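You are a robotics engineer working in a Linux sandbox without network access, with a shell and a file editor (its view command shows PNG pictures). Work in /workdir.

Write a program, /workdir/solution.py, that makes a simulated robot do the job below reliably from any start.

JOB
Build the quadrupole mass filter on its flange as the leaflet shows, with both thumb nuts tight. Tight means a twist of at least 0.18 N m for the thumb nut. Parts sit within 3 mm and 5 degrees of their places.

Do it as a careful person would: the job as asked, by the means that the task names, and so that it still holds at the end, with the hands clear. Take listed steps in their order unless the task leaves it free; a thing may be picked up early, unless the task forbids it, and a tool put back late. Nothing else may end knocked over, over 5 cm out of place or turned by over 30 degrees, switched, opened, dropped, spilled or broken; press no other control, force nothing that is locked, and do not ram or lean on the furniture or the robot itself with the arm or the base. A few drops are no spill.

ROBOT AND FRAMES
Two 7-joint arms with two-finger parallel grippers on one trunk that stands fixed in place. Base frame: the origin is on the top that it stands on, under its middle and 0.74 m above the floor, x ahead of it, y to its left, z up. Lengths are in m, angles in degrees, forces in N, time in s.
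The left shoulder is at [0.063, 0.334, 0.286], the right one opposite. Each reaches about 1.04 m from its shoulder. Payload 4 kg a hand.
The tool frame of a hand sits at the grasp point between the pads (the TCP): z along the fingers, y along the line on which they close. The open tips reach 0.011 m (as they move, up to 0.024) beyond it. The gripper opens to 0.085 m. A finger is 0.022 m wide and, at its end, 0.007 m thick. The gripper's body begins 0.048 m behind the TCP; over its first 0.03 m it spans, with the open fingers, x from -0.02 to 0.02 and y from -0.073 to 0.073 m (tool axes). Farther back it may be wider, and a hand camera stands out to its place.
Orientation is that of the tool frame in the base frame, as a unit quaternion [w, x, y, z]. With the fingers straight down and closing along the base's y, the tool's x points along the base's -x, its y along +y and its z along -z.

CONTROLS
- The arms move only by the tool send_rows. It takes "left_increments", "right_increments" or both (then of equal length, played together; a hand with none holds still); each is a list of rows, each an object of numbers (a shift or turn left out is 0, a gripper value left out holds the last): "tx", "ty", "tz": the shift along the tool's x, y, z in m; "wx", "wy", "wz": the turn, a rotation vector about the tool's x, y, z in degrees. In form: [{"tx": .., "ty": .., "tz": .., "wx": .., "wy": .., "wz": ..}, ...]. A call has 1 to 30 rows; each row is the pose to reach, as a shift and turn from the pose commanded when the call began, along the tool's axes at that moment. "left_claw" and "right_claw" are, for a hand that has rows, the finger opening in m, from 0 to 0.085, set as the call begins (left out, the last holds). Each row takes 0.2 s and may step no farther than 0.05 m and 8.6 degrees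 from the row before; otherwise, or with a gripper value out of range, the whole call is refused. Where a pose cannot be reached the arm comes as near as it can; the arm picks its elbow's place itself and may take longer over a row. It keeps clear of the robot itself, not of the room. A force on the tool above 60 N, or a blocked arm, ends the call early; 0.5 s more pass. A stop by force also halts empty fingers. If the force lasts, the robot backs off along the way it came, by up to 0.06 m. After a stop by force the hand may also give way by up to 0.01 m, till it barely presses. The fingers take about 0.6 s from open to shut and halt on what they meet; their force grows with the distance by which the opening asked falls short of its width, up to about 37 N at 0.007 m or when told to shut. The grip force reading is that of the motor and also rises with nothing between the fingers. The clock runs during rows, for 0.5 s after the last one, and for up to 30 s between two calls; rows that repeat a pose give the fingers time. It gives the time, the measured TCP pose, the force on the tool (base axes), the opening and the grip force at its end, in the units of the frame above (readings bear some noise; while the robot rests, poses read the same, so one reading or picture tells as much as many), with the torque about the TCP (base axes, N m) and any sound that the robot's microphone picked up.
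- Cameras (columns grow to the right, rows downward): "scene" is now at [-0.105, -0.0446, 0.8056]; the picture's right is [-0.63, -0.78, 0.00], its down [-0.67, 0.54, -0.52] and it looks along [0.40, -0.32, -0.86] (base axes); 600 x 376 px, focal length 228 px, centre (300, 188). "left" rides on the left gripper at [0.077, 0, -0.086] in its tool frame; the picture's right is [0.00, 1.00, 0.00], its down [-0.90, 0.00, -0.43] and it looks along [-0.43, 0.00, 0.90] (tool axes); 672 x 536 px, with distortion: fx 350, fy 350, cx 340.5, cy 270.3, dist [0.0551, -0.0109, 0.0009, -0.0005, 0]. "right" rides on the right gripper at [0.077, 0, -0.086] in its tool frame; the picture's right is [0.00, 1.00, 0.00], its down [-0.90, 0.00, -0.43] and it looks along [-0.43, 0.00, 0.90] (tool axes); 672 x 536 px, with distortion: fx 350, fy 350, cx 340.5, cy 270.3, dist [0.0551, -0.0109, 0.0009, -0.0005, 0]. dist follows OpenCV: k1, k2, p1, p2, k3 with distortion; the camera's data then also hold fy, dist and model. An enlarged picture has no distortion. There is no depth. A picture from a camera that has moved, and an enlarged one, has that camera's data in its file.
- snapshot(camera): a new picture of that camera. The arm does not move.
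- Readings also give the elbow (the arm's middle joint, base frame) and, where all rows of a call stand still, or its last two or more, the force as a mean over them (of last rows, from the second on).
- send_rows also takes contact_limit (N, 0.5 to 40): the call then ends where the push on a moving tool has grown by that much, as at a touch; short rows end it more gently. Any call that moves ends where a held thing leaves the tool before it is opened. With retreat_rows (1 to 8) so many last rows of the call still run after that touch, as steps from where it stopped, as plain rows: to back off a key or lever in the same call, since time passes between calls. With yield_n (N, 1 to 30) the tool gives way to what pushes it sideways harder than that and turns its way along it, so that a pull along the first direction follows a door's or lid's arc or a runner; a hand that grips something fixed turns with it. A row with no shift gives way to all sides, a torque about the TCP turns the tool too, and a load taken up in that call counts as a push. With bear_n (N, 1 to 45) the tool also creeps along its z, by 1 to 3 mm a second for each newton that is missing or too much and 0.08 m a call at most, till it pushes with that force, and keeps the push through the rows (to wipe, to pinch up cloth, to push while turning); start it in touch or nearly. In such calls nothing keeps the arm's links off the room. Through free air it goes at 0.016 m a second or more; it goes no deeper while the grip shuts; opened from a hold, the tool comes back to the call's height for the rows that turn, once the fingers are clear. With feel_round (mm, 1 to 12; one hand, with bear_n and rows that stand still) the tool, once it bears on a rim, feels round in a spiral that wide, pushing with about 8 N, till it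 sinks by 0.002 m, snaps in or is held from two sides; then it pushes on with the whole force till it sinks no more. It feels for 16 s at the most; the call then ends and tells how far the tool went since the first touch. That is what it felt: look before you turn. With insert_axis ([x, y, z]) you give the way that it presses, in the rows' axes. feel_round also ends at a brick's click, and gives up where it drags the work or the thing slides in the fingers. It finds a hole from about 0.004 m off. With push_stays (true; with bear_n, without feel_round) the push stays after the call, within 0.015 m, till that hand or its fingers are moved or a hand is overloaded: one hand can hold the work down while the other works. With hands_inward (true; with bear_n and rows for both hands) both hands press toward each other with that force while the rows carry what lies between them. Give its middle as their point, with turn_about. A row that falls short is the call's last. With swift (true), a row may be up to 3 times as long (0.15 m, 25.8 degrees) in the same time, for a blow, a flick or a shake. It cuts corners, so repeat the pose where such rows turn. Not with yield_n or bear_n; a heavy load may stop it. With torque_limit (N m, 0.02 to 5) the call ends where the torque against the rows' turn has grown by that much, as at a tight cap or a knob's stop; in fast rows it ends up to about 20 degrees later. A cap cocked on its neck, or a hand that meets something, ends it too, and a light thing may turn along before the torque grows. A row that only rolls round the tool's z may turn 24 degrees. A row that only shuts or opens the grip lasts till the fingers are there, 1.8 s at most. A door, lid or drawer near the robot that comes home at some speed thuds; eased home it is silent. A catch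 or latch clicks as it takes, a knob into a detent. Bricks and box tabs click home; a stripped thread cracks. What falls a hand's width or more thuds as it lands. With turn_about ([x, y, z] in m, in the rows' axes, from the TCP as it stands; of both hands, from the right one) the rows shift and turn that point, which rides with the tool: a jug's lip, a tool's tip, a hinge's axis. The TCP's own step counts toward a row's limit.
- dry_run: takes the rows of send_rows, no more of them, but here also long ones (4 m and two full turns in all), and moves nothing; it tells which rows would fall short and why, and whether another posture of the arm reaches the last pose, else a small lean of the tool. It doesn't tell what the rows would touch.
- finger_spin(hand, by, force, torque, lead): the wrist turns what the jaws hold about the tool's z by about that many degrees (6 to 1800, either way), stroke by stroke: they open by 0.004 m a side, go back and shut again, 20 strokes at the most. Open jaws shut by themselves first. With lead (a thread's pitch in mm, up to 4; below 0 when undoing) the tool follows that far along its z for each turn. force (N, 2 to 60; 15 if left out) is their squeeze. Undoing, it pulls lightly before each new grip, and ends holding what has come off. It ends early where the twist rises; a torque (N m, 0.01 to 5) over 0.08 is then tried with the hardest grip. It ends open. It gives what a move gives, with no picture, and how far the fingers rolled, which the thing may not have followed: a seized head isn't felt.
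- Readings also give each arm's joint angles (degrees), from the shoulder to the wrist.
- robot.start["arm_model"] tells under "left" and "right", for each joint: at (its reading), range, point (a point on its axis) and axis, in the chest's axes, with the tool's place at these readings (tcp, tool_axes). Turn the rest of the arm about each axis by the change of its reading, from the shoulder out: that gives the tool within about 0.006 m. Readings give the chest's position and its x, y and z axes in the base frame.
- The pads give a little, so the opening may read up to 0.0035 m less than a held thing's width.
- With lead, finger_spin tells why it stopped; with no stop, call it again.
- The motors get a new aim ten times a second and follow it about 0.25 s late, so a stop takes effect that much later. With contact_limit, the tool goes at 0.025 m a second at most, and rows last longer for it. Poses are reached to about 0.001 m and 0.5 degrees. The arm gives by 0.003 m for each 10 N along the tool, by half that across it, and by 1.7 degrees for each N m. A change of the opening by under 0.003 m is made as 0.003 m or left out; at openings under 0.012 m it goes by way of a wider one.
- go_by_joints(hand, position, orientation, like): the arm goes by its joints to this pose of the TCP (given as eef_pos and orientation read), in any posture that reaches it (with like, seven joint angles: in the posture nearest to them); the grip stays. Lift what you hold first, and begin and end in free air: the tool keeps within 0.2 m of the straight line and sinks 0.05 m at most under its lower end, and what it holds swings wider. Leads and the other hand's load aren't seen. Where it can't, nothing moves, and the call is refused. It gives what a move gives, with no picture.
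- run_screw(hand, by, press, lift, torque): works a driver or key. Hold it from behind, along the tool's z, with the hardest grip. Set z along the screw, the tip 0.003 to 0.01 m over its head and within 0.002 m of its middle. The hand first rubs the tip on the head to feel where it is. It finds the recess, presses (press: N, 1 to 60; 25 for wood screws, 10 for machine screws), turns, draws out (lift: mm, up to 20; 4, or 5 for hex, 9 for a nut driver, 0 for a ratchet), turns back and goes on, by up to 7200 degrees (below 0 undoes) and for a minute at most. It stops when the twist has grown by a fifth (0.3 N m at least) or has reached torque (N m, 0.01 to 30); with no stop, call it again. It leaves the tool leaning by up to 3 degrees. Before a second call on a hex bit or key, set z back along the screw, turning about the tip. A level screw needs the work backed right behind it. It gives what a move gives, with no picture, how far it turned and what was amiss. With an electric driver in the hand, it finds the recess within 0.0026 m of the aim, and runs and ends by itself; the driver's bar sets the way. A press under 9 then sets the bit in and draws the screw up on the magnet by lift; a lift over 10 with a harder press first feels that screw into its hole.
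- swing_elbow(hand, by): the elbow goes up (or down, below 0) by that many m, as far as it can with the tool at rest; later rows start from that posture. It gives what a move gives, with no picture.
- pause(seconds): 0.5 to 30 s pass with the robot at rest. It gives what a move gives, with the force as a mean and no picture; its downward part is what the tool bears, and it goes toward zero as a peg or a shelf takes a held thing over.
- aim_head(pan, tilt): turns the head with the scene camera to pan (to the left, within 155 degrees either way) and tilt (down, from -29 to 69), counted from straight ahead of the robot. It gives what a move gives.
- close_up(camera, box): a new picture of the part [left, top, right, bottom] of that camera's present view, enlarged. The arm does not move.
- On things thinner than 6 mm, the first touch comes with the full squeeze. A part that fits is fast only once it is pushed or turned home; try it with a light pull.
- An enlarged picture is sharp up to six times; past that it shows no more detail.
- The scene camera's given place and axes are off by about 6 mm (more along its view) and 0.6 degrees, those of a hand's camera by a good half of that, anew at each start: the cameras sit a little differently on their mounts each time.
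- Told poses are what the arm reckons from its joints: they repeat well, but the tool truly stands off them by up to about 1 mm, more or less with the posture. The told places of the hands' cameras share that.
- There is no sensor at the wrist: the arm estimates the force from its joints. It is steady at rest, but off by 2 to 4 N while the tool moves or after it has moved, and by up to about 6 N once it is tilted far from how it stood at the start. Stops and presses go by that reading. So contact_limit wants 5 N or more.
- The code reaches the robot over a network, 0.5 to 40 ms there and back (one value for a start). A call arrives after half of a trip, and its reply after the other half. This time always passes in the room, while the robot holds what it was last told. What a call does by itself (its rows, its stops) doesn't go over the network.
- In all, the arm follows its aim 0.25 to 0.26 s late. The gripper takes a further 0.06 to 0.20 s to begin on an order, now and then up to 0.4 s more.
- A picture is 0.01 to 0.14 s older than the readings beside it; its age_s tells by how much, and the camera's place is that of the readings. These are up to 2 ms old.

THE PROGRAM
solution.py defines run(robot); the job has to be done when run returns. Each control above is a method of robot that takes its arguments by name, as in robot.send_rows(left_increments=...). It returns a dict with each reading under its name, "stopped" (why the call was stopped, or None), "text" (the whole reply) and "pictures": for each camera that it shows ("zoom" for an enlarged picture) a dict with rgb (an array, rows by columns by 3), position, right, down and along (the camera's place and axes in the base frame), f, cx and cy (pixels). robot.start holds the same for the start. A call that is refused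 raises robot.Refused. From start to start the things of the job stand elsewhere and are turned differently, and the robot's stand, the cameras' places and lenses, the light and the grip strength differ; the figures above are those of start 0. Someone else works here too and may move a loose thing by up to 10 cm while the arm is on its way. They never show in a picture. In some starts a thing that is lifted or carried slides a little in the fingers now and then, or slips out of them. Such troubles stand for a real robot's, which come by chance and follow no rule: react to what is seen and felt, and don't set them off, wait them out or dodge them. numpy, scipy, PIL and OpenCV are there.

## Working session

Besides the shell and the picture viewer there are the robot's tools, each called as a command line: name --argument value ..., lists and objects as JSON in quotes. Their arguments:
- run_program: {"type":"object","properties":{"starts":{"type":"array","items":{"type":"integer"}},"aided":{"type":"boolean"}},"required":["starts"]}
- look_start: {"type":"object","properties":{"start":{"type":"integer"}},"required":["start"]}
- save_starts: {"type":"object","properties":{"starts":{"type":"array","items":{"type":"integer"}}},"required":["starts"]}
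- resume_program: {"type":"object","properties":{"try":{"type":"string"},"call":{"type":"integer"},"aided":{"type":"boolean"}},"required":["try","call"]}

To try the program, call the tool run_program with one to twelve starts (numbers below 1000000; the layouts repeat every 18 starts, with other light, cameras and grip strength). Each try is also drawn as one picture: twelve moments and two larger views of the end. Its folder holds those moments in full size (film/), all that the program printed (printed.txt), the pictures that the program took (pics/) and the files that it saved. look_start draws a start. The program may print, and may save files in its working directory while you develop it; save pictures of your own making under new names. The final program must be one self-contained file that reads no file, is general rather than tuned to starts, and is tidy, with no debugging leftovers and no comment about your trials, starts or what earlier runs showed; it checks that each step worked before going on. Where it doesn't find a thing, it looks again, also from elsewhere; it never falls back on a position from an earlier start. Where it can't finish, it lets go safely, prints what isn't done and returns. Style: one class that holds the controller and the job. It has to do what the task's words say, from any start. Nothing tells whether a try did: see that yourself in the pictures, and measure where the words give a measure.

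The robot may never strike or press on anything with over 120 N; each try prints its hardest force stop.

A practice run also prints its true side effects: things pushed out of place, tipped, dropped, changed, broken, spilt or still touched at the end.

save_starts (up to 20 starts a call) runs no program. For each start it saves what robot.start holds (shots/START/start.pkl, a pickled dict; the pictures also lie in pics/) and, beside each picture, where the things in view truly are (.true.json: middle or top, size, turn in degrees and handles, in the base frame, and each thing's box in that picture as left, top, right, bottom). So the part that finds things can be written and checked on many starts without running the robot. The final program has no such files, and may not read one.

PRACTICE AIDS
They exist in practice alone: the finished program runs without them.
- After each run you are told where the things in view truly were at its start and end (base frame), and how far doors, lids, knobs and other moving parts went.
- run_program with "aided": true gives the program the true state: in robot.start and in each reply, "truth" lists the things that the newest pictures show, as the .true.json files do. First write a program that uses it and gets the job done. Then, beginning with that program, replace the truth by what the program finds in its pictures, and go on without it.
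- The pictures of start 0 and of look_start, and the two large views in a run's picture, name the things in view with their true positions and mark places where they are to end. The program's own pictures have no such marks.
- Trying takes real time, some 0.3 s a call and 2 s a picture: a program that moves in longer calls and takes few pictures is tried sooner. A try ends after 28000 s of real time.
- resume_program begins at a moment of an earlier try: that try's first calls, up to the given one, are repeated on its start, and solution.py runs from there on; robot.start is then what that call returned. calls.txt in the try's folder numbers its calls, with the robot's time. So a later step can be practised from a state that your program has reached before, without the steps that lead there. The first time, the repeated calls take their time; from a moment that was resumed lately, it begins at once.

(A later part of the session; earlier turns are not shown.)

run_program --starts '[212,213,214,215,216,217,218,219,220,221,222,223]'

```text
start 212: the program ran to its end; ended at 1015 s after 527 calls; force stops 0; side effects: none; picture: runs/051_start212/film.png
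truly, at the start (base frame, m): entrance lens middle [0.054, -0.21, 0.018], turned -7.0 degrees; white pole collar middle [0.189, -0.239, 0.024], turned 42.0 degrees; pink pole collar middle [0.161, -0.123, 0.021], turned -86.0 degrees; exit lens middle [0.063, -0.135, 0.02], turned -7.0 degrees; pole rod middle [0.58, -0.127, 0.058], turned -2.0 degrees; pole rod middle [0.624, -0.128, 0.058], turned -2.0 degrees; pole rod middle [0.668, -0.129, 0.058], turned -2.0 degrees; pole rod middle [0.712, -0.131, 0.058], turned -2.0 degrees; long sleeve middle [0.578, -0.183, 0.04], turned -2.0 degrees; short spacer middle [0.622, -0.165, 0.016], turned 44.0 degrees; long sleeve middle [0.71, -0.187, 0.04], turned -2.0 degrees; short spacer middle [0.591, -0.155, 0.016], turned -78.0 degrees; thumb nut middle [0.622, -0.223, 0.016], turned -61.0 degrees; blue lab t-shirt middle [0.267, 0.042, 0.044], its own corners (two of the hem, then the upper outer ends) [[0.276, -0.052, 0.004], [0.248, 0.052, 0.002], [0.396, -0.038, 0.012], [0.208, -0.027, 0.001]], the middle of its top edge [0.3, 0.153, 0.004], 12% lying open; quadrupole flange middle [0.38, -0.19, 0.077], turned 0.0 degrees; quadrupole leaflet middle [0.638, 0.095, 0.133], turned -5.0 degrees
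truly, at the end (base frame, m): entrance lens middle [0.38, -0.19, 0.025], turned 0.0 degrees; white pole collar middle [0.381, -0.19, 0.035], turned 180.0 degrees; pink pole collar middle [0.381, -0.19, 0.113], turned -180.0 degrees; exit lens middle [0.38, -0.191, 0.137], turned 0.0 degrees; pole rod middle [0.389, -0.182, 0.081], turned -11.0 degrees; pole rod middle [0.373, -0.182, 0.081], turned -3.0 degrees; pole rod middle [0.388, -0.198, 0.081], turned -10.0 degrees; pole rod middle [0.373, -0.198, 0.081], turned -34.0 degrees; long sleeve middle [0.346, -0.19, 0.075], turned -2.0 degrees; short spacer middle [0.346, -0.191, 0.126], turned -29.0 degrees; long sleeve middle [0.415, -0.19, 0.075], turned -29.0 degrees; short spacer middle [0.414, -0.19, 0.126], turned -156.0 degrees; thumb nut middle [0.414, -0.19, 0.144], turned -92.0 degrees; thumb nut middle [0.346, -0.19, 0.144], turned 22.0 degrees; blue lab t-shirt middle [0.267, 0.042, 0.044], its own corners (two of the hem, then the upper outer ends) [[0.276, -0.052, 0.004], [0.248, 0.052, 0.002], [0.396, -0.038, 0.012], [0.208, -0.027, 0.001]], the middle of its top edge [0.3, 0.153, 0.004], 12% lying open
The mass filter is built, and both thumb nuts are tight.

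start 213: the program ran to its end; ended at 1075 s after 565 calls; force stops 0; side effects: none; picture: runs/051_start213/film.png
truly, at the start (base frame, m): entrance lens middle [0.049, -0.217, 0.018], turned -8.0 degrees; white pole collar middle [0.168, -0.233, 0.024], turned -8.0 degrees; pink pole collar middle [0.166, -0.174, 0.022], turned 172.0 degrees; exit lens middle [0.059, -0.141, 0.02], turned -8.0 degrees; pole rod middle [0.582, -0.136, 0.058], turned 3.0 degrees; pole rod middle [0.626, -0.133, 0.058], turned 3.0 degrees; pole rod middle [0.67, -0.131, 0.058], turned 3.0 degrees; pole rod middle [0.714, -0.129, 0.058], turned 3.0 degrees; long sleeve middle [0.585, -0.192, 0.04], turned 3.0 degrees; short spacer middle [0.647, -0.257, 0.016], turned 120.0 degrees; long sleeve middle [0.717, -0.185, 0.04], turned 3.0 degrees; short spacer middle [0.633, -0.205, 0.016], turned 96.0 degrees; thumb nut middle [0.578, -0.23, 0.016], turned -126.0 degrees; thumb nut middle [0.694, -0.238, 0.016], turned 3.0 degrees; quadrupole leaflet middle [0.73, 0.024, 0.133], turned -1.0 degrees; pole board middle [0.651, -0.188, 0.019], turned 3.0 degrees
truly, at the end (base frame, m): entrance lens middle [0.379, -0.191, 0.025], turned 0.0 degrees; white pole collar middle [0.38, -0.19, 0.035], turned 1.0 degrees; pink pole collar middle [0.38, -0.19, 0.113], turned -179.0 degrees; exit lens middle [0.38, -0.191, 0.137], turned 1.0 degrees; pole rod middle [0.388, -0.182, 0.081], turned -10.0 degrees; pole rod middle [0.388, -0.199, 0.081], turned -6.0 degrees; pole rod middle [0.371, -0.182, 0.081], turned 0.0 degrees; pole rod middle [0.372, -0.198, 0.081], turned -11.0 degrees; long sleeve middle [0.345, -0.191, 0.075], turned -9.0 degrees; short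 spacer middle [0.346, -0.191, 0.126], turned 121.0 degrees; long sleeve middle [0.414, -0.19, 0.075], turned -24.0 degrees; short spacer middle [0.414, -0.19, 0.126], turned -172.0 degrees; thumb nut middle [0.414, -0.19, 0.144], turned 158.0 degrees; thumb nut middle [0.346, -0.191, 0.144], turned -43.0 degrees; blue lab t-shirt middle [0.267, 0.042, 0.044], its own corners (two of the hem, then the upper outer ends) [[0.276, -0.052, 0.004], [0.248, 0.052, 0.002], [0.396, -0.038, 0.012], [0.208, -0.027, 0.001]], the middle of its top edge [0.3, 0.153, 0.004], 12% lying open
The mass filter is built, and both thumb nuts are tight.

start 214: the program ran to its end; ended at 1034 s after 538 calls; force stops 0; side effects: none; picture: runs/051_start214/film.png
truly, at the start (base frame, m): entrance lens middle [0.045, -0.209, 0.018], turned 4.0 degrees; white pole collar middle [0.165, -0.2, 0.024], turned 4.0 degrees; pink pole collar middle [0.159, -0.124, 0.022], turned 4.0 degrees; exit lens middle [0.039, -0.134, 0.02], turned 4.0 degrees; pole rod middle [0.584, -0.137, 0.058], turned 1.0 degrees; pole rod middle [0.628, -0.136, 0.058], turned 1.0 degrees; pole rod middle [0.672, -0.136, 0.058], turned 1.0 degrees; pole rod middle [0.716, -0.135, 0.058], turned 1.0 degrees; long sleeve middle [0.585, -0.193, 0.04], turned 1.0 degrees; short spacer middle [0.655, -0.251, 0.016], turned 149.0 degrees; long sleeve middle [0.717, -0.191, 0.04], turned 1.0 degrees; short spacer middle [0.691, -0.22, 0.016], turned -64.0 degrees; thumb nut middle [0.606, -0.248, 0.016], turned -35.0 degrees; blue lab t-shirt middle [0.267, 0.042, 0.044], its own corners (two of the hem, then the upper outer ends) [[0.276, -0.052, 0.004], [0.248, 0.052, 0.002], [0.396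, -0.038, 0.012], [0.208, -0.027, 0.001]], the middle of its top edge [0.3, 0.153, 0.004], 12% lying open; quadrupole flange middle [0.38, -0.19, 0.077], turned 0.0 degrees; quadrupole leaflet middle [0.665, 0.055, 0.133], turned -15.0 degrees
truly, at the end (base frame, m): entrance lens middle [0.379, -0.19, 0.025], turned -1.0 degrees; white pole collar middle [0.379, -0.191, 0.035], turned -1.0 degrees; pink pole collar middle [0.379, -0.19, 0.113], turned -1.0 degrees; exit lens middle [0.38, -0.19, 0.137], turned 179.0 degrees; pole rod middle [0.388, -0.182, 0.081], turned -11.0 degrees; pole rod middle [0.387, -0.198, 0.081], turned -43.0 degrees; pole rod middle [0.372, -0.182, 0.081], turned -2.0 degrees; pole rod middle [0.371, -0.199, 0.081], turned -13.0 degrees; long sleeve middle [0.345, -0.19, 0.075], turned -10.0 degrees; short spacer middle [0.414, -0.191, 0.126], turned 162.0 degrees; long sleeve middle [0.414, -0.191, 0.075], turned -28.0 degrees; short spacer middle [0.346, -0.19, 0.126], turned -81.0 degrees; thumb nut middle [0.413, -0.191, 0.144], turned -87.0 degrees; thumb nut middle [0.345, -0.19, 0.144], turned -58.0 degrees; blue lab t-shirt middle [0.267, 0.042, 0.044], its own corners (two of the hem, then the upper outer ends) [[0.276, -0.052, 0.004], [0.248, 0.052, 0.002], [0.396, -0.038, 0.012], [0.208, -0.027, 0.001]], the middle of its top edge [0.3, 0.153, 0.004], 12% lying open
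The mass filter is built, and both thumb nuts are tight.

start 215: the program ran to its end; ended at 1059 s after 533 calls; force stops 0; side effects: none; picture: runs/051_start215/film.png
truly, at the start (base frame, m): entrance lens middle [0.05, -0.228, 0.018], turned 0.0 degrees; white pole collar middle [0.191, -0.261, 0.022], turned 37.0 degrees; pink pole collar middle [0.17, -0.152, 0.022], turned 0.0 degrees; exit lens middle [0.05, -0.152, 0.02], turned 0.0 degrees; pole rod middle [0.581, -0.144, 0.058], turned -9.0 degrees; pole rod middle [0.624, -0.151, 0.058], turned -9.0 degrees; pole rod middle [0.668, -0.158, 0.058], turned -9.0 degrees; pole rod middle [0.711, -0.165, 0.058], turned -9.0 degrees; long sleeve middle [0.572, -0.199, 0.04], turned -9.0 degrees; short spacer middle [0.7, -0.246, 0.016], turned -8.0 degrees; long sleeve middle [0.702, -0.22, 0.04], turned -9.0 degrees; short spacer middle [0.659, -0.213, 0.016], turned -9.0 degrees; thumb nut middle [0.588, -0.254, 0.016], turned -9.0 degrees; thumb nut middle [0.652, -0.244, 0.016], turned 79.0 degrees; quadrupole leaflet middle [0.65, 0.094, 0.133], turned 2.0 degrees; pole board middle [0.637, -0.209, 0.019], turned -9.0 degrees
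truly, at the end (base frame, m): entrance lens middle [0.379, -0.19, 0.025], turned 0.0 degrees; white pole collar middle [0.379, -0.189, 0.035], turned 180.0 degrees; pink pole collar middle [0.379, -0.19, 0.113], turned 0.0 degrees; exit lens middle [0.379, -0.19, 0.137], turned 180.0 degrees; pole rod middle [0.387, -0.198, 0.081], turned 3.0 degrees; pole rod middle [0.371, -0.182, 0.081], turned 4.0 degrees; pole rod middle [0.387, -0.182, 0.081], turned -34.0 degrees; pole rod middle [0.371, -0.198, 0.081], turned -33.0 degrees; long sleeve middle [0.345, -0.19, 0.075], turned -9.0 degrees; short spacer middle [0.346, -0.19, 0.126], turned -56.0 degrees; long sleeve middle [0.414, -0.191, 0.075], turned -24.0 degrees; short spacer middle [0.414, -0.19, 0.126], turned -68.0 degrees; thumb nut middle [0.345, -0.19, 0.144], turned -52.0 degrees; thumb nut middle [0.413, -0.19, 0.144], turned 6.0 degrees; blue lab t-shirt middle [0.267, 0.042, 0.044], its own corners (two of the hem, then the upper outer ends) [[0.276, -0.052, 0.004], [0.248, 0.052, 0.002], [0.396, -0.039, 0.012], [0.208, -0.027, 0.001]], the middle of its top edge [0.3, 0.152, 0.004], 12% lying open
The mass filter is built, and both thumb nuts are tight.

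start 216: the program ran to its end; ended at 1030 s after 533 calls; force stops 0; side effects: none; picture: runs/051_start216/film.png
truly, at the start (base frame, m): entrance lens middle [0.038, -0.2, 0.018], turned -4.0 degrees; white pole collar middle [0.159, -0.225, 0.024], turned -174.0 degrees; pink pole collar middle [0.163, -0.133, 0.022], turned -4.0 degrees; exit lens middle [0.043, -0.124, 0.02], turned -4.0 degrees; pole rod middle [0.601, -0.121, 0.058], turned -12.0 degrees; pole rod middle [0.644, -0.131, 0.058], turned -12.0 degrees; pole rod middle [0.687, -0.14, 0.058], turned -12.0 degrees; pole rod middle [0.73, -0.149, 0.058], turned -12.0 degrees; long sleeve middle [0.589, -0.176, 0.04], turned -12.0 degrees; short spacer middle [0.65, -0.18, 0.016], turned 15.0 degrees; long sleeve middle [0.718, -0.204, 0.04], turned -12.0 degrees; short spacer middle [0.619, -0.225, 0.016], turned -159.0 degrees; thumb nut middle [0.584, -0.21, 0.016], turned 80.0 degrees; thumb nut middle [0.674, -0.229, 0.016], turned -6.0 degrees; blue lab t-shirt middle [0.267, 0.042, 0.044], its own corners (two of the hem, then the upper outer ends) [[0.276, -0.052, 0.004], [0.248, 0.052, 0.002], [0.396, -0.039, 0.012], [0.208, -0.027, 0.001]], the middle of its top edge [0.3, 0.152, 0.004], 12% lying open; quadrupole flange middle [0.38, -0.19, 0.077], turned 0.0 degrees
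truly, at the end (base frame, m): entrance lens middle [0.38, -0.19, 0.025], turned -1.0 degrees; white pole collar middle [0.379, -0.191, 0.035], turned 179.0 degrees; pink pole collar middle [0.379, -0.19, 0.113], turned -2.0 degrees; exit lens middle [0.38, -0.19, 0.137], turned -2.0 degrees; pole rod middle [0.387, -0.199, 0.081], turned -14.0 degrees; pole rod middle [0.371, -0.182, 0.081], turned -3.0 degrees; pole rod middle [0.387, -0.182, 0.081], turned -35.0 degrees; pole rod middle [0.371, -0.198, 0.081], turned -35.0 degrees; long sleeve middle [0.345, -0.189, 0.075], turned -11.0 degrees; short spacer middle [0.413, -0.191, 0.126], turned -20.0 degrees; long sleeve middle [0.413, -0.191, 0.075], turned -10.0 degrees; short spacer middle [0.346, -0.189, 0.126], turned -144.0 degrees; thumb nut middle [0.413, -0.191, 0.144], turned -14.0 degrees; thumb nut middle [0.345, -0.19, 0.144], turned -86.0 degrees; blue lab t-shirt middle [0.267, 0.042, 0.044], its own corners (two of the hem, then the upper outer ends) [[0.276, -0.052, 0.004], [0.248, 0.052, 0.002], [0.396, -0.039, 0.012], [0.208, -0.027, 0.001]], the middle of its top edge [0.3, 0.152, 0.004], 12% lying open; quadrupole leaflet middle [0.637, 0.151, 0.133], turned -13.0 degrees
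The mass filter is built, and both thumb nuts are tight.

start 217: the program ran to its end; ended at 1024 s after 523 calls; force stops 0; side effects: none; picture: runs/051_start217/film.png
truly, at the start (base frame, m): entrance lens middle [0.155, -0.205, 0.018], turned -14.0 degrees; white pole collar middle [0.239, -0.246, 0.024], turned 13.0 degrees; pink pole collar middle [0.29, -0.161, 0.022], turned -14.0 degrees; exit lens middle [0.174, -0.132, 0.02], turned -14.0 degrees; pole rod middle [0.672, -0.136, 0.058], turned 1.0 degrees; pole rod middle [0.716, -0.136, 0.058], turned 1.0 degrees; pole rod middle [0.76, -0.135, 0.058], turned 1.0 degrees; pole rod middle [0.804, -0.135, 0.058], turned 1.0 degrees; long sleeve middle [0.672, -0.192, 0.04], turned 1.0 degrees; short spacer middle [0.769, -0.2, 0.016], turned -140.0 degrees; long sleeve middle [0.804, -0.191, 0.04], turned 1.0 degrees; short spacer middle [0.815, -0.235, 0.016], turned -69.0 degrees; thumb nut middle [0.698, -0.244, 0.016], turned 1.0 degrees; thumb nut middle [0.78, -0.243, 0.016], turned 1.0 degrees; quadrupole flange middle [0.48, -0.19, 0.077], turned 0.0 degrees; blue lab t-shirt middle [0.367, 0.042, 0.044], its own corners (two of the hem, then the upper outer ends) [[0.376, -0.052, 0.004], [0.348, 0.052, 0.002], [0.496, -0.038, 0.012], [0.308, -0.027, 0.001]], the middle of its top edge [0.4, 0.153, 0.004], 12% lying open
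truly, at the end (base frame, m): entrance lens middle [0.48, -0.19, 0.025], turned -1.0 degrees; white pole collar middle [0.48, -0.19, 0.035], turned 179.0 degrees; pink pole collar middle [0.481, -0.191, 0.113], turned 0.0 degrees; exit lens middle [0.481, -0.19, 0.137], turned 0.0 degrees; pole rod middle [0.472, -0.182, 0.081], turned 2.0 degrees; pole rod middle [0.488, -0.198, 0.081], turned -42.0 degrees; pole rod middle [0.488, -0.182, 0.081], turned -19.0 degrees; pole rod middle [0.472, -0.198, 0.081], turned -12.0 degrees; long sleeve middle [0.446, -0.19, 0.075], turned -28.0 degrees; short spacer middle [0.447, -0.191, 0.126], turned -82.0 degrees; long sleeve middle [0.515, -0.191, 0.075], turned -17.0 degrees; thumb nut middle [0.446, -0.19, 0.144], turned -63.0 degrees; thumb nut middle [0.514, -0.19, 0.144], turned -64.0 degrees; blue lab t-shirt middle [0.367, 0.042, 0.044], its own corners (two of the hem, then the upper outer ends) [[0.376, -0.052, 0.004], [0.348, 0.052, 0.002], [0.496, -0.038, 0.012], [0.308, -0.027, 0.001]], the middle of its top edge [0.4, 0.153, 0.004], 12% lying open
The mass filter is built, and both thumb nuts are tight.

start 218: the program ran to its end; ended at 1035 s after 531 calls; force stops 0; side effects: none; picture: runs/051_start218/film.png
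truly, at the start (base frame, m): entrance lens middle [0.065, -0.227, 0.018], turned 2.0 degrees; white pole collar middle [0.182, -0.213, 0.024], turned 175.0 degrees; pink pole collar middle [0.182, -0.147, 0.022], turned 2.0 degrees; exit lens middle [0.062, -0.151, 0.02], turned 2.0 degrees; pole rod middle [0.575, -0.166, 0.058], turned 8.0 degrees; pole rod middle [0.619, -0.159, 0.058], turned 8.0 degrees; pole rod middle [0.662, -0.153, 0.058], turned 8.0 degrees; pole rod middle [0.706, -0.147, 0.058], turned 8.0 degrees; long sleeve middle [0.583, -0.221, 0.04], turned 8.0 degrees; short spacer middle [0.656, -0.244, 0.016], turned -93.0 degrees; long sleeve middle [0.714, -0.202, 0.04], turned 8.0 degrees; short spacer middle [0.67, -0.208, 0.016], turned 8.0 degrees; thumb nut middle [0.6, -0.258, 0.016], turned 105.0 degrees; thumb nut middle [0.696, -0.257, 0.016], turned 8.0 degrees; quadrupole leaflet middle [0.656, 0.02, 0.133], turned -1.0 degrees; pole board middle [0.649, -0.212, 0.019], turned 8.0 degrees
truly, at the end (base frame, m): entrance lens middle [0.379, -0.189, 0.025], turned 0.0 degrees; white pole collar middle [0.38, -0.189, 0.035], turned 180.0 degrees; pink pole collar middle [0.38, -0.189, 0.113], turned 0.0 degrees; exit lens middle [0.38, -0.189, 0.137], turned 180.0 degrees; pole rod middle [0.388, -0.181, 0.081], turned -17.0 degrees; pole rod middle [0.388, -0.197, 0.081], turned 10.0 degrees; pole rod middle [0.372, -0.181, 0.081], turned 19.0 degrees; pole rod middle [0.372, -0.197, 0.081], turned -17.0 degrees; long sleeve middle [0.346, -0.189, 0.075], turned -21.0 degrees; short spacer middle [0.346, -0.189, 0.126], turned -59.0 degrees; long sleeve middle [0.414, -0.189, 0.075], turned 53.0 degrees; short spacer middle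 [0.414, -0.189, 0.126], turned 11.0 degrees; thumb nut middle [0.414, -0.189, 0.144], turned 59.0 degrees; thumb nut middle [0.346, -0.189, 0.144], turned -11.0 degrees; blue lab t-shirt middle [0.267, 0.042, 0.044], its own corners (two of the hem, then the upper outer ends) [[0.276, -0.052, 0.004], [0.248, 0.052, 0.002], [0.396, -0.039, 0.012], [0.208, -0.027, 0.001]], the middle of its top edge [0.3, 0.152, 0.004], 12% lying open
The mass filter is built, and both thumb nuts are tight.

start 219: the program ran to its end; ended at 1031 s after 555 calls; force stops 0; side effects: none; picture: runs/051_start219/film.png
truly, at the start (base frame, m): entrance lens middle [0.056, -0.231, 0.018], turned -2.0 degrees; white pole collar middle [0.176, -0.234, 0.024], turned -2.0 degrees; pink pole collar middle [0.168, -0.171, 0.022], turned 176.0 degrees; exit lens middle [0.058, -0.155, 0.02], turned -2.0 degrees; pole rod middle [0.582, -0.142, 0.058], turned 5.0 degrees; pole rod middle [0.626, -0.138, 0.058], turned 5.0 degrees; pole rod middle [0.67, -0.134, 0.058], turned 5.0 degrees; pole rod middle [0.714, -0.131, 0.058], turned 5.0 degrees; long sleeve middle [0.587, -0.198, 0.04], turned 5.0 degrees; short spacer middle [0.615, -0.184, 0.016], turned 65.0 degrees; long sleeve middle [0.718, -0.186, 0.04], turned 5.0 degrees; short spacer middle [0.666, -0.184, 0.016], turned -77.0 degrees; thumb nut middle [0.646, -0.232, 0.016], turned 32.0 degrees; thumb nut middle [0.698, -0.24, 0.016], turned 5.0 degrees; quadrupole leaflet middle [0.74, 0.044, 0.133], turned 6.0 degrees; pole board middle [0.653, -0.192, 0.019], turned 5.0 degrees
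truly, at the end (base frame, m): entrance lens middle [0.38, -0.189, 0.025], turned 1.0 degrees; white pole collar middle [0.38, -0.189, 0.035], turned 2.0 degrees; pink pole collar middle [0.381, -0.189, 0.113], turned -178.0 degrees; exit lens middle [0.38, -0.189, 0.137], turned 2.0 degrees; pole rod middle [0.389, -0.181, 0.081], turned -30.0 degrees; pole rod middle [0.372, -0.181, 0.081], turned 21.0 degrees; pole rod middle [0.389, -0.197, 0.081], turned 49.0 degrees; pole rod middle [0.373, -0.197, 0.081], turned -11.0 degrees; long sleeve middle [0.346, -0.19, 0.075], turned -7.0 degrees; short spacer middle [0.346, -0.19, 0.126], turned 142.0 degrees; long sleeve middle [0.415, -0.188, 0.075], turned -22.0 degrees; short spacer middle [0.414, -0.188, 0.126], turned -18.0 degrees; thumb nut middle [0.415, -0.188, 0.144], turned -22.0 degrees; thumb nut middle [0.347, -0.19, 0.144], turned -26.0 degrees; blue lab t-shirt middle [0.267, 0.042, 0.044], its own corners (two of the hem, then the upper outer ends) [[0.276, -0.052, 0.004], [0.248, 0.052, 0.002], [0.396, -0.038, 0.012], [0.208, -0.027, 0.001]], the middle of its top edge [0.3, 0.153, 0.004], 12% lying open
The mass filter is built, and both thumb nuts are tight.

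start 220: the program ran to its end; ended at 1075 s after 550 calls; force stops 0; side effects: none; picture: runs/051_start220/film.png
truly, at the start (base frame, m): entrance lens middle [0.047, -0.225, 0.018], turned 2.0 degrees; white pole collar middle [0.167, -0.222, 0.024], turned 2.0 degrees; pink pole collar middle [0.165, -0.146, 0.022], turned 2.0 degrees; exit lens middle [0.045, -0.149, 0.02], turned 2.0 degrees; pole rod middle [0.597, -0.125, 0.058], turned -8.0 degrees; pole rod middle [0.64, -0.131, 0.058], turned -8.0 degrees; pole rod middle [0.684, -0.137, 0.058], turned -8.0 degrees; pole rod middle [0.727, -0.143, 0.058], turned -8.0 degrees; long sleeve middle [0.589, -0.18, 0.04], turned -8.0 degrees; short spacer middle [0.648, -0.162, 0.016], turned 80.0 degrees; long sleeve middle [0.72, -0.199, 0.04], turned -8.0 degrees; short spacer middle [0.647, -0.217, 0.016], turned 101.0 degrees; thumb nut middle [0.591, -0.22, 0.016], turned 32.0 degrees; thumb nut middle [0.688, -0.247, 0.016], turned -8.0 degrees; quadrupole leaflet middle [0.678, 0.034, 0.133], turned 1.0 degrees; blue lab t-shirt middle [0.267, 0.042, 0.044], its own corners (two of the hem, then the upper outer ends) [[0.276, -0.052, 0.004], [0.248, 0.052, 0.002], [0.396, -0.039, 0.012], [0.208, -0.027, 0.001]], the middle of its top edge [0.3, 0.152, 0.004], 12% lying open
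truly, at the end (base frame, m): entrance lens middle [0.38, -0.19, 0.025], turned 0.0 degrees; white pole collar middle [0.38, -0.19, 0.035], turned 0.0 degrees; pink pole collar middle [0.38, -0.19, 0.113], turned 0.0 degrees; exit lens middle [0.38, -0.19, 0.137], turned 180.0 degrees; pole rod middle [0.388, -0.182, 0.081], turned -27.0 degrees; pole rod middle [0.388, -0.198, 0.081], turned 0.0 degrees; pole rod middle [0.373, -0.182, 0.081], turned 7.0 degrees; pole rod middle [0.373, -0.198, 0.081], turned -24.0 degrees; long sleeve middle [0.346, -0.19, 0.075], turned -27.0 degrees; short spacer middle [0.414, -0.191, 0.126], turned 15.0 degrees; long sleeve middle [0.415, -0.19, 0.075], turned -8.0 degrees; short spacer middle [0.346, -0.19, 0.126], turned 121.0 degrees; thumb nut middle [0.346, -0.19, 0.144], turned 25.0 degrees; thumb nut middle [0.414, -0.19, 0.144], turned -77.0 degrees; blue lab t-shirt middle [0.267, 0.042, 0.044], its own corners (two of the hem, then the upper outer ends) [[0.276, -0.052, 0.004], [0.248, 0.052, 0.002], [0.396, -0.039, 0.012], [0.208, -0.027, 0.001]], the middle of its top edge [0.3, 0.152, 0.004], 12% lying open
Setback: the rod slipped out of the fingers.
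Setback: the nut is not where it was seen.
The mass filter is built, and both thumb nuts are tight.

start 221: the program ran to its end; ended at 1061 s after 540 calls; force stops 0; side effects: none; picture: runs/051_start221/film.png
truly, at the start (base frame, m): entrance lens middle [0.034, -0.205, 0.018], turned -8.0 degrees; white pole collar middle [0.161, -0.252, 0.022], turned 60.0 degrees; pink pole collar middle [0.175, -0.143, 0.022], turned -7.0 degrees; exit lens middle [0.044, -0.13, 0.02], turned -8.0 degrees; pole rod middle [0.577, -0.141, 0.058], turned 7.0 degrees; pole rod middle [0.621, -0.136, 0.058], turned 7.0 degrees; pole rod middle [0.665, -0.13, 0.058], turned 7.0 degrees; pole rod middle [0.708, -0.125, 0.058], turned 7.0 degrees; long sleeve middle [0.584, -0.197, 0.04], turned 7.0 degrees; long sleeve middle [0.715, -0.181, 0.04], turned 7.0 degrees; short spacer middle [0.6, -0.167, 0.016], turned -142.0 degrees; thumb nut middle [0.606, -0.25, 0.016], turned -178.0 degrees; thumb nut middle [0.672, -0.227, 0.016], turned 108.0 degrees; blue lab t-shirt middle [0.267, 0.042, 0.044], its own corners (two of the hem, then the upper outer ends) [[0.276, -0.052, 0.004], [0.248, 0.052, 0.002], [0.396, -0.038, 0.012], [0.208, -0.027, 0.001]], the middle of its top edge [0.3, 0.153, 0.004], 12% lying open; quadrupole flange middle [0.38, -0.19, 0.077], turned 0.0 degrees; quadrupole leaflet middle [0.703, 0.08, 0.133], turned -7.0 degrees
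truly, at the end (base frame, m): entrance lens middle [0.38, -0.19, 0.025], turned 0.0 degrees; white pole collar middle [0.38, -0.19, 0.035], turned -180.0 degrees; pink pole collar middle [0.38, -0.19, 0.113], turned 0.0 degrees; exit lens middle [0.379, -0.191, 0.137], turned 0.0 degrees; pole rod middle [0.388, -0.182, 0.081], turned -15.0 degrees; pole rod middle [0.372, -0.182, 0.081], turned 19.0 degrees; pole rod middle [0.388, -0.198, 0.081], turned 12.0 degrees; pole rod middle [0.372, -0.198, 0.081], turned -14.0 degrees; long sleeve middle [0.346, -0.19, 0.075], turned -6.0 degrees; short spacer middle [0.346, -0.19, 0.126], turned -22.0 degrees; long sleeve middle [0.414, -0.19, 0.075], turned -7.0 degrees; short spacer middle [0.414, -0.19, 0.126], turned 144.0 degrees; thumb nut middle [0.414, -0.19, 0.144], turned 151.0 degrees; thumb nut middle [0.346, -0.19, 0.144], turned 96.0 degrees; blue lab t-shirt middle [0.267, 0.042, 0.044], its own corners (two of the hem, then the upper outer ends) [[0.276, -0.052, 0.004], [0.248, 0.052, 0.002], [0.396, -0.038, 0.012], [0.208, -0.027, 0.001]], the middle of its top edge [0.3, 0.153, 0.004], 12% lying open
Setback: the exit lens slipped out of the fingers.
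The mass filter is built, and both thumb nuts are tight.

start 222: the program ran to its end; ended at 1027 s after 530 calls; force stops 0; side effects: none; picture: runs/051_start222/film.png
truly, at the start (base frame, m): entrance lens middle [0.157, -0.245, 0.018], turned 4.0 degrees; white pole collar middle [0.277, -0.237, 0.024], turned 4.0 degrees; pink pole collar middle [0.249, -0.147, 0.022], turned -107.0 degrees; exit lens middle [0.152, -0.169, 0.02], turned 4.0 degrees; pole rod middle [0.677, -0.197, 0.058], turned 35.0 degrees; pole rod middle [0.713, -0.172, 0.058], turned 35.0 degrees; pole rod middle [0.749, -0.147, 0.058], turned 35.0 degrees; pole rod middle [0.785, -0.122, 0.058], turned 35.0 degrees; long sleeve middle [0.709, -0.243, 0.04], turned 35.0 degrees; short spacer middle [0.717, -0.204, 0.016], turned 32.0 degrees; long sleeve middle [0.817, -0.168, 0.04], turned 35.0 degrees; short spacer middle [0.754, -0.179, 0.016], turned -81.0 degrees; thumb nut middle [0.793, -0.211, 0.016], turned 119.0 degrees; blue lab t-shirt middle [0.367, 0.042, 0.044], its own corners (two of the hem, then the upper outer ends) [[0.376, -0.052, 0.004], [0.348, 0.052, 0.002], [0.496, -0.039, 0.012], [0.308, -0.027, 0.001]], the middle of its top edge [0.4, 0.152, 0.004], 12% lying open; quadrupole flange middle [0.48, -0.19, 0.077], turned 0.0 degrees; lens board middle [0.214, -0.203, 0.008], turned 4.0 degrees
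truly, at the end (base frame, m): entrance lens middle [0.48, -0.19, 0.025], turned -1.0 degrees; white pole collar middle [0.48, -0.19, 0.035], turned -1.0 degrees; pink pole collar middle [0.48, -0.189, 0.113], turned 179.0 degrees; exit lens middle [0.48, -0.189, 0.137], turned -1.0 degrees; pole rod middle [0.472, -0.182, 0.081], turned 49.0 degrees; pole rod middle [0.487, -0.198, 0.081], turned 30.0 degrees; pole rod middle [0.488, -0.182, 0.081], turned 34.0 degrees; pole rod middle [0.472, -0.197, 0.081], turned 8.0 degrees; long sleeve middle [0.445, -0.189, 0.075], turned 63.0 degrees; short spacer middle [0.446, -0.189, 0.126], turned 107.0 degrees; long sleeve middle [0.513, -0.19, 0.075], turned 17.0 degrees; short spacer middle [0.514, -0.19, 0.126], turned -7.0 degrees; thumb nut middle [0.445, -0.189, 0.144], turned 168.0 degrees; thumb nut middle [0.513, -0.19, 0.144], turned 113.0 degrees; blue lab t-shirt middle [0.367, 0.042, 0.044], its own corners (two of the hem, then the upper outer ends) [[0.376, -0.052, 0.004], [0.348, 0.052, 0.002], [0.496, -0.039, 0.012], [0.308, -0.027, 0.001]], the middle of its top edge [0.4, 0.152, 0.004], 12% lying open
The mass filter is built, and both thumb nuts are tight.

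start 223: the program ran to its end; ended at 1042 s after 536 calls; force stops 0; side effects: none; picture: runs/051_start223/film.png
truly, at the start (base frame, m): entrance lens middle [0.053, -0.231, 0.018], turned 9.0 degrees; white pole collar middle [0.185, -0.221, 0.022], turned 91.0 degrees; pink pole collar middle [0.159, -0.137, 0.022], turned 9.0 degrees; exit lens middle [0.041, -0.156, 0.02], turned 9.0 degrees; pole rod middle [0.585, -0.155, 0.058], turned 10.0 degrees; pole rod middle [0.628, -0.148, 0.058], turned 10.0 degrees; pole rod middle [0.672, -0.14, 0.058], turned 10.0 degrees; pole rod middle [0.715, -0.132, 0.058], turned 10.0 degrees; long sleeve middle [0.595, -0.21, 0.04], turned 10.0 degrees; short spacer middle [0.638, -0.203, 0.016], turned 10.0 degrees; long sleeve middle [0.725, -0.187, 0.04], turned 10.0 degrees; short spacer middle [0.691, -0.21, 0.016], turned 9.0 degrees; thumb nut middle [0.607, -0.254, 0.016], turned -45.0 degrees; thumb nut middle [0.691, -0.248, 0.016], turned -141.0 degrees; quadrupole leaflet middle [0.632, 0.149, 0.133], turned 11.0 degrees; pole board middle [0.66, -0.199, 0.019], turned 10.0 degrees
truly, at the end (base frame, m): entrance lens middle [0.379, -0.19, 0.025], turned 178.0 degrees; white pole collar middle [0.379, -0.19, 0.035], turned 178.0 degrees; pink pole collar middle [0.379, -0.19, 0.113], turned -2.0 degrees; exit lens middle [0.379, -0.19, 0.137], turned 178.0 degrees; pole rod middle [0.386, -0.198, 0.081], turned 7.0 degrees; pole rod middle [0.371, -0.182, 0.081], turned 39.0 degrees; pole rod middle [0.387, -0.182, 0.081], turned -11.0 degrees; pole rod middle [0.371, -0.198, 0.081], turned -13.0 degrees; long sleeve middle [0.345, -0.189, 0.075], turned -22.0 degrees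; short spacer middle [0.345, -0.189, 0.126], turned 10.0 degrees; long sleeve middle [0.413, -0.191, 0.075], turned 52.0 degrees; short spacer middle [0.414, -0.191, 0.126], turned 85.0 degrees; thumb nut middle [0.414, -0.191, 0.144], turned -111.0 degrees; thumb nut middle [0.346, -0.189, 0.144], turned 166.0 degrees; blue lab t-shirt middle [0.267, 0.042, 0.044], its own corners (two of the hem, then the upper outer ends) [[0.276, -0.052, 0.004], [0.248, 0.052, 0.002], [0.396, -0.039, 0.012], [0.208, -0.027, 0.001]], the middle of its top edge [0.3, 0.152, 0.004], 12% lying open; quadrupole leaflet middle [0.632, 0.149, 0.133], turned 11.0 degrees
The mass filter is built, and both thumb nuts are tight.
```

View /workdir/runs/051_start220/film.png

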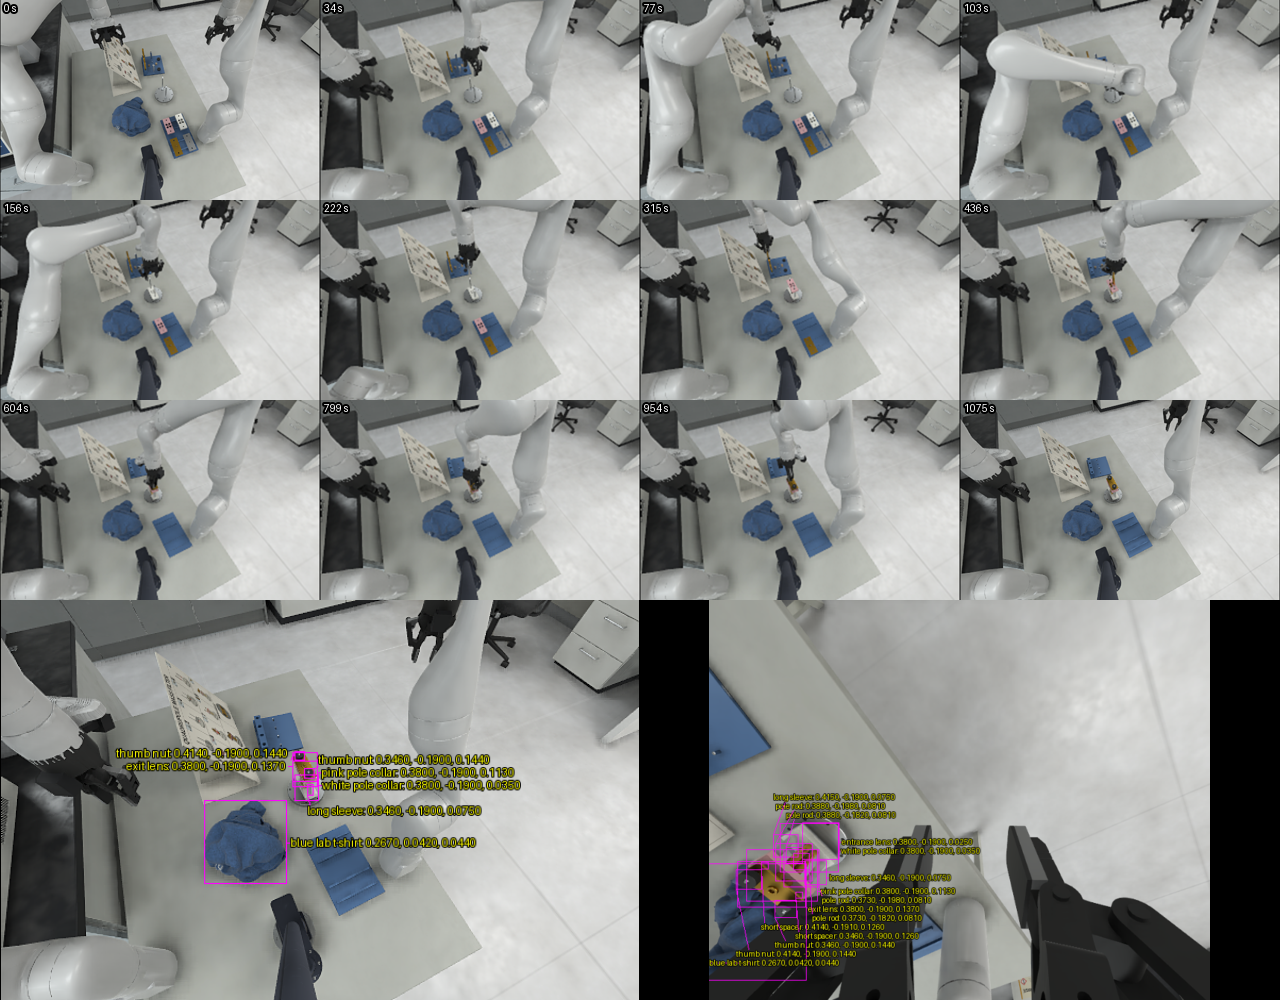

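View /workdir/runs/051_start221/film.png

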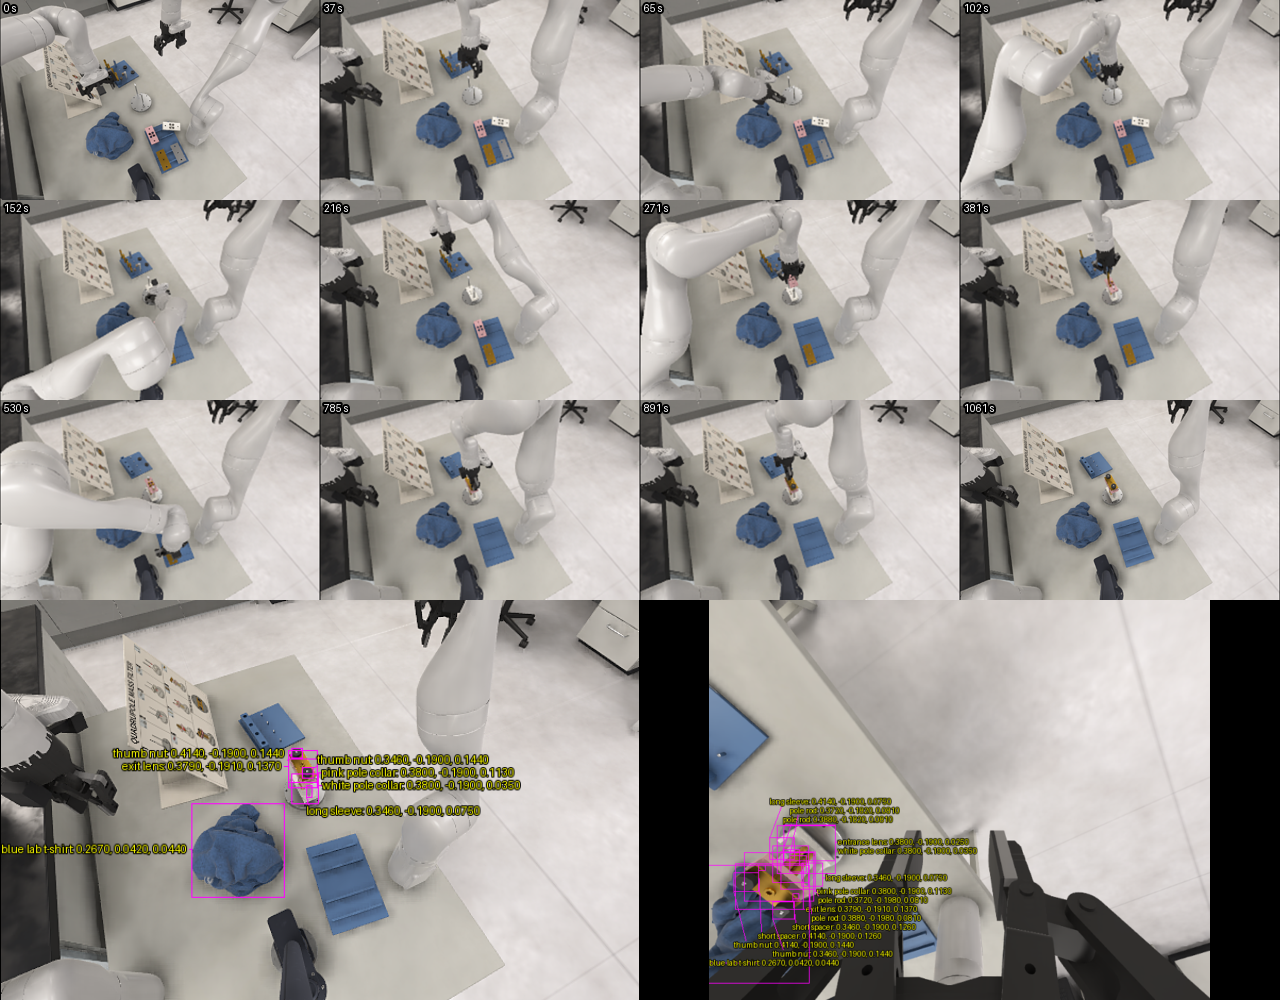

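```bash
cd /workdir && cp solution.py /tmp/final_v2.py && cat dev/twist.py && ls runs/051_start220 runs/051_start220/film && tail -12 runs/051_start220/calls.txt | cut -c1-220 && for d in runs/051_*; do echo $d $(wc -l < $d/calls.txt) $(tail -1 $d/calls.txt | cut -c1-80); done
```

```text
# ---- TWIST GAUGE (resume from the end of a try, aided) ----
def run(robot):
    start = dict(robot.start); start['pictures'] = {c: robot.snapshot(camera=c)['pictures'][c] for c in ('scene', 'left', 'right')}
    class R:
        Refused = robot.Refused
        def __getattr__(s, n): return getattr(robot, n)
    r = R(); r.start = start
    if 'arm_model' not in start: Builder.unwind = lambda s, h: None
    b = Builder(r); b.parked = {'left', 'right'}; b.seated = list(STEPS)
    def truth(cam):
        t = robot.snapshot(camera=cam)['truth']
        return t
    nuts = [t for t in truth('scene') + truth('left') if t['name'] == 'thumb nut']
    print(nuts[0])
    x = np.mean(sorted({round(t['centre'][0], 3) for t in nuts})); b.flange = frame((0.38 if x < .43 else .48, -0.19, 0))
    for step in STEPS[-2:]:
        hand = b.straddle(step, step.seat[2])
        b.move(hand, b.aim[hand], opening=0)
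        def note(a):
            p = robot.pause(seconds=0.5); t = truth(hand); me = carry(b.flange, step.seat)
            n = min([o for o in t if o['name'] == 'thumb nut'], key=lambda o: norm(np.array(o['centre'])[:2] - me[:2]))
            fl = [o for o in t if o['name'] in ('exit lens', 'quadrupole flange')]
            key = [k for k in n if 'turn' in k or 'yaw' in k][0]
            print(a, 'tq %.2f w %.1f nut %s z %s' % (p[hand + '_wrist_torque'][2], p[hand + '_gripper_width'] * 1e3, n[key], n['centre'][2]), [(o['name'][:4], o[key], o['centre'][2]) for o in fl])
        note(0)
        for i in range(14):
            b.move(hand, b.aim[hand] @ frame(axes=turn('z', 4))); note(4 * i + 4)
        b.move(hand, b.aim[hand], opening=0.035); b.rise(hand)
runs/051_start220:
calls.txt
film
film.png
pics
printed.txt
solution.py

runs/051_start220/film:
00_0s.png
01_34s.png
02_77s.png
03_103s.png
04_156s.png
05_222s.png
06_315s.png
07_436s.png
08_604s.png
09_799s.png
10_954s.png
11_1075s.png
539 1062.6 s send_rows
540 1063.5 s send_rows
541 1064.5 s pause
542 1065.4 s send_rows
543 1066.3 s send_rows
544 1067.2 s send_rows
545 1068.1 s send_rows
546 1069.0 s send_rows
547 1070.0 s send_rows
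548 1071.1 s send_rows
549 1072.2 s send_rows
550 1075.3 s send_rows
runs/051_start212 527 527 1015.3 s send_rows
runs/051_start213 565 565 1074.6 s send_rows
runs/051_start214 538 538 1034.4 s send_rows
runs/051_start215 533 533 1059.4 s send_rows
runs/051_start216 533 533 1029.9 s send_rows
runs/051_start217 523 523 1023.5 s send_rows
runs/051_start218 531 531 1035.3 s send_rows
runs/051_start219 555 555 1030.6 s send_rows
runs/051_start220 550 550 1075.3 s send_rows
runs/051_start221 540 540 1061.2 s send_rows
runs/051_start222 530 530 1026.5 s send_rows
runs/051_start223 536 536 1041.7 s send_rows
```

```bash
cd /workdir && grep -n "def " solution.py | sed -n 1,200p | tr -s ' ' | cut -c1-110 | tail -60 && sed -n '/def straddle/,/def job/p' solution.py | head -170
```

```text
825: def calibrate(self, hand):
846: def colours(self, picture, points):
851: def has_colour(self, picture, kind, pose):
875: def drop(self, kind, pose):
885: def grounded(self, picture, kind, pose, within):
890: def rests(self, kind, place):
904: def suited(self, picture, kind, pose):
925: def fit_lying(self, pictures, kind, pose):
927: def fit(guess, shift, twist, ways):
942: def fit_part(self, pictures, kind, pose, shift, twist, unsure=False):
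977: def sightings(self, picture, kind, middle, reach):
991: def find_parts(self, picture, kinds, middle, reach):
1003: def overlays(self, picture, one, other):
1009: def left(self, kind):
1013: def known(self, kind):
1016: def forget(self, one):
1022: def survey(self, place, kinds, attempt):
1045: def doubtful(self, kind):
1047: def plain(one):
1053: def examine(self, one):
1059: def worth(eye):
1074: def locate(self, kind, attempt):
1104: def check_grip(self, hand):
1109: def fit(guess, slide, swivel):
1128: def inspect(self, step):
1153: def grips(kind):
1174: def spins(kind):
1178: def above(tool, height):
1182: def placings(self, hand, step, grip):
1199: def attitudes(self, kind, grip):
1213: def grasps(self, parts, step, detour):
1221: def offer(cost, **details):
1225: def onward(hand, hold):
1260: def approach(self, parts, step, detour):
1291: def sweep(self, one, axes, way):
1308: def push(self, one):
1334: def take(self, grasp):
1354: def carry_to_flange(self, step):
1377: def seat_pose(self, step, spin, height, aside=(0, 0)):
1381: def held_height(self):
1386: def in_line(self, step):
1391: def ease_past(self, step, spin, edge, attempt):
1396: def ring(radius, phase):
1413: def enter(self, step):
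1433: def feel_home(self, hand):
1440: def lower(self, step, spin, release):
1452: def rise(self, hand):
1459: def free_spots(self):
1474: def set_down(self):
1491: def prepare(self):
1510: def recover(self):
1522: def install(self, step):
1544: def fetch(self, step, parts):
1560: def free(self, step, pose):
1574: def straddle(self, step, height):
1586: def run_down(self, step, height):
1598: def wring(self, step):
1617: def tighten(self, step):
1631: def build(self):
1650:def run(robot):
    def straddle(self, step, height):
        """Sets open fingers round a nut on its stud, with room to turn; gives the hand."""
        model = PARTS["nut"]
        place = carry(self.flange, np.r_[step.seat[:2], height + model.height - 10 * MM + fingertip(model.width)])
        tools = {hand: frame(place, down(azimuth(SHOULDER[hand] - place) + 60)) for hand in SHOULDER}
        for hand in sorted(tools, key=lambda hand: self.strain(hand, tools[hand]) + (hand in self.parked)):
            if self.travel(hand, shifted(tools[hand], 25 * MM * UP), [tools[hand]], model.width + 10 * MM):
                if self.move(hand, tools[hand], 0.004, contact_limit=8):
                    return hand
                break
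        raise RuntimeError("the fingers do not get round the nut")

    def run_down(self, step, height):
        """Spins a nut down its thread until it meets the lens."""
        hand = self.straddle(step, height)
        lowest = self.aim[hand][2, 3] - (height - step.seat[2]) - MM
        for _ in range(6):
            self.now = self.robot.finger_spin(hand=hand, by=720, force=15, torque=0.25, lead=1.0)
            self.aim[hand] = self.tool(hand)
            if self.now["stopped"] or self.aim[hand][2, 3] < lowest:
                break
        self.rise(hand)
        self.unwind(hand)

    def wring(self, step):
        """Turns a seated nut on with the hardest grip, and tells whether it is tight.

        It is once it bears twice the twist asked for, or stands still while its corners prise the fingers open.
        """
        hand = self.straddle(step, step.seat[2])
        self.move(hand, self.aim[hand], opening=0)
        slack = self.robot.pause(seconds=0.5)[hand + "_wrist_torque"][2]
        twists, widths, tight = [0.0], [self.now[hand + "_gripper_width"]], False
        while not tight and len(twists) < 22 and self.move(hand, self.aim[hand] @ frame(axes=turn("z", 5))):
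            twists.append(self.now[hand + "_wrist_torque"][2] - slack)
            widths.append(self.now[hand + "_gripper_width"])
            prised = widths[-1] > min(widths) + 0.6 * MM and np.ptp(twists) > TIGHT
            tight = prised or min(twists[-2:]) > 2.3 * TIGHT
        self.move(hand, self.aim[hand], opening=PARTS["nut"].width + 10 * MM)
        self.rise(hand)
        self.unwind(hand)
        return tight

    def tighten(self, step):
        """Makes a seated nut tight, after a look at where the flange now stands."""
        for attempt in range(5):
            try:
                self.inspect(step)
                if attempt:
                    self.run_down(step, step.seat[2] + MM)
                if self.wring(step):
                    return
            except self.setbacks as setback:
                print(f"Setback: {setback}.")
                self.recover()
        raise RuntimeError("a thumb nut is not tight")

    def build(self):
        """Does the whole job, tells how it went, and takes the hands clear."""
        try:
            self.prepare()
            self.locate("rod", 0)
            for step in STEPS:
                self.install(step)
            for step in STEPS[-2:]:
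                self.tighten(step)
            print("The mass filter is built, and both thumb nuts are tight.")
        except self.setbacks as failure:
            missing = [step.kind for step in STEPS[len(self.seated):]] + ["tightening the nuts"]
            print(f"Not finished: {failure}. Still to do: {', '.join(missing)}.")
            self.recover()
        for hand in SHOULDER:
            with suppress(*self.setbacks):
                self.park(hand)


def run(robot):
    Builder(robot).build()
```

```bash
cd /workdir && cat /tmp/final_v2.py dev/twist.py > solution.py && tail -3 solution.py
```

```text
        for i in range(14):
            b.move(hand, b.aim[hand] @ frame(axes=turn('z', 4))); note(4 * i + 4)
        b.move(hand, b.aim[hand], opening=0.035); b.rise(hand)
```

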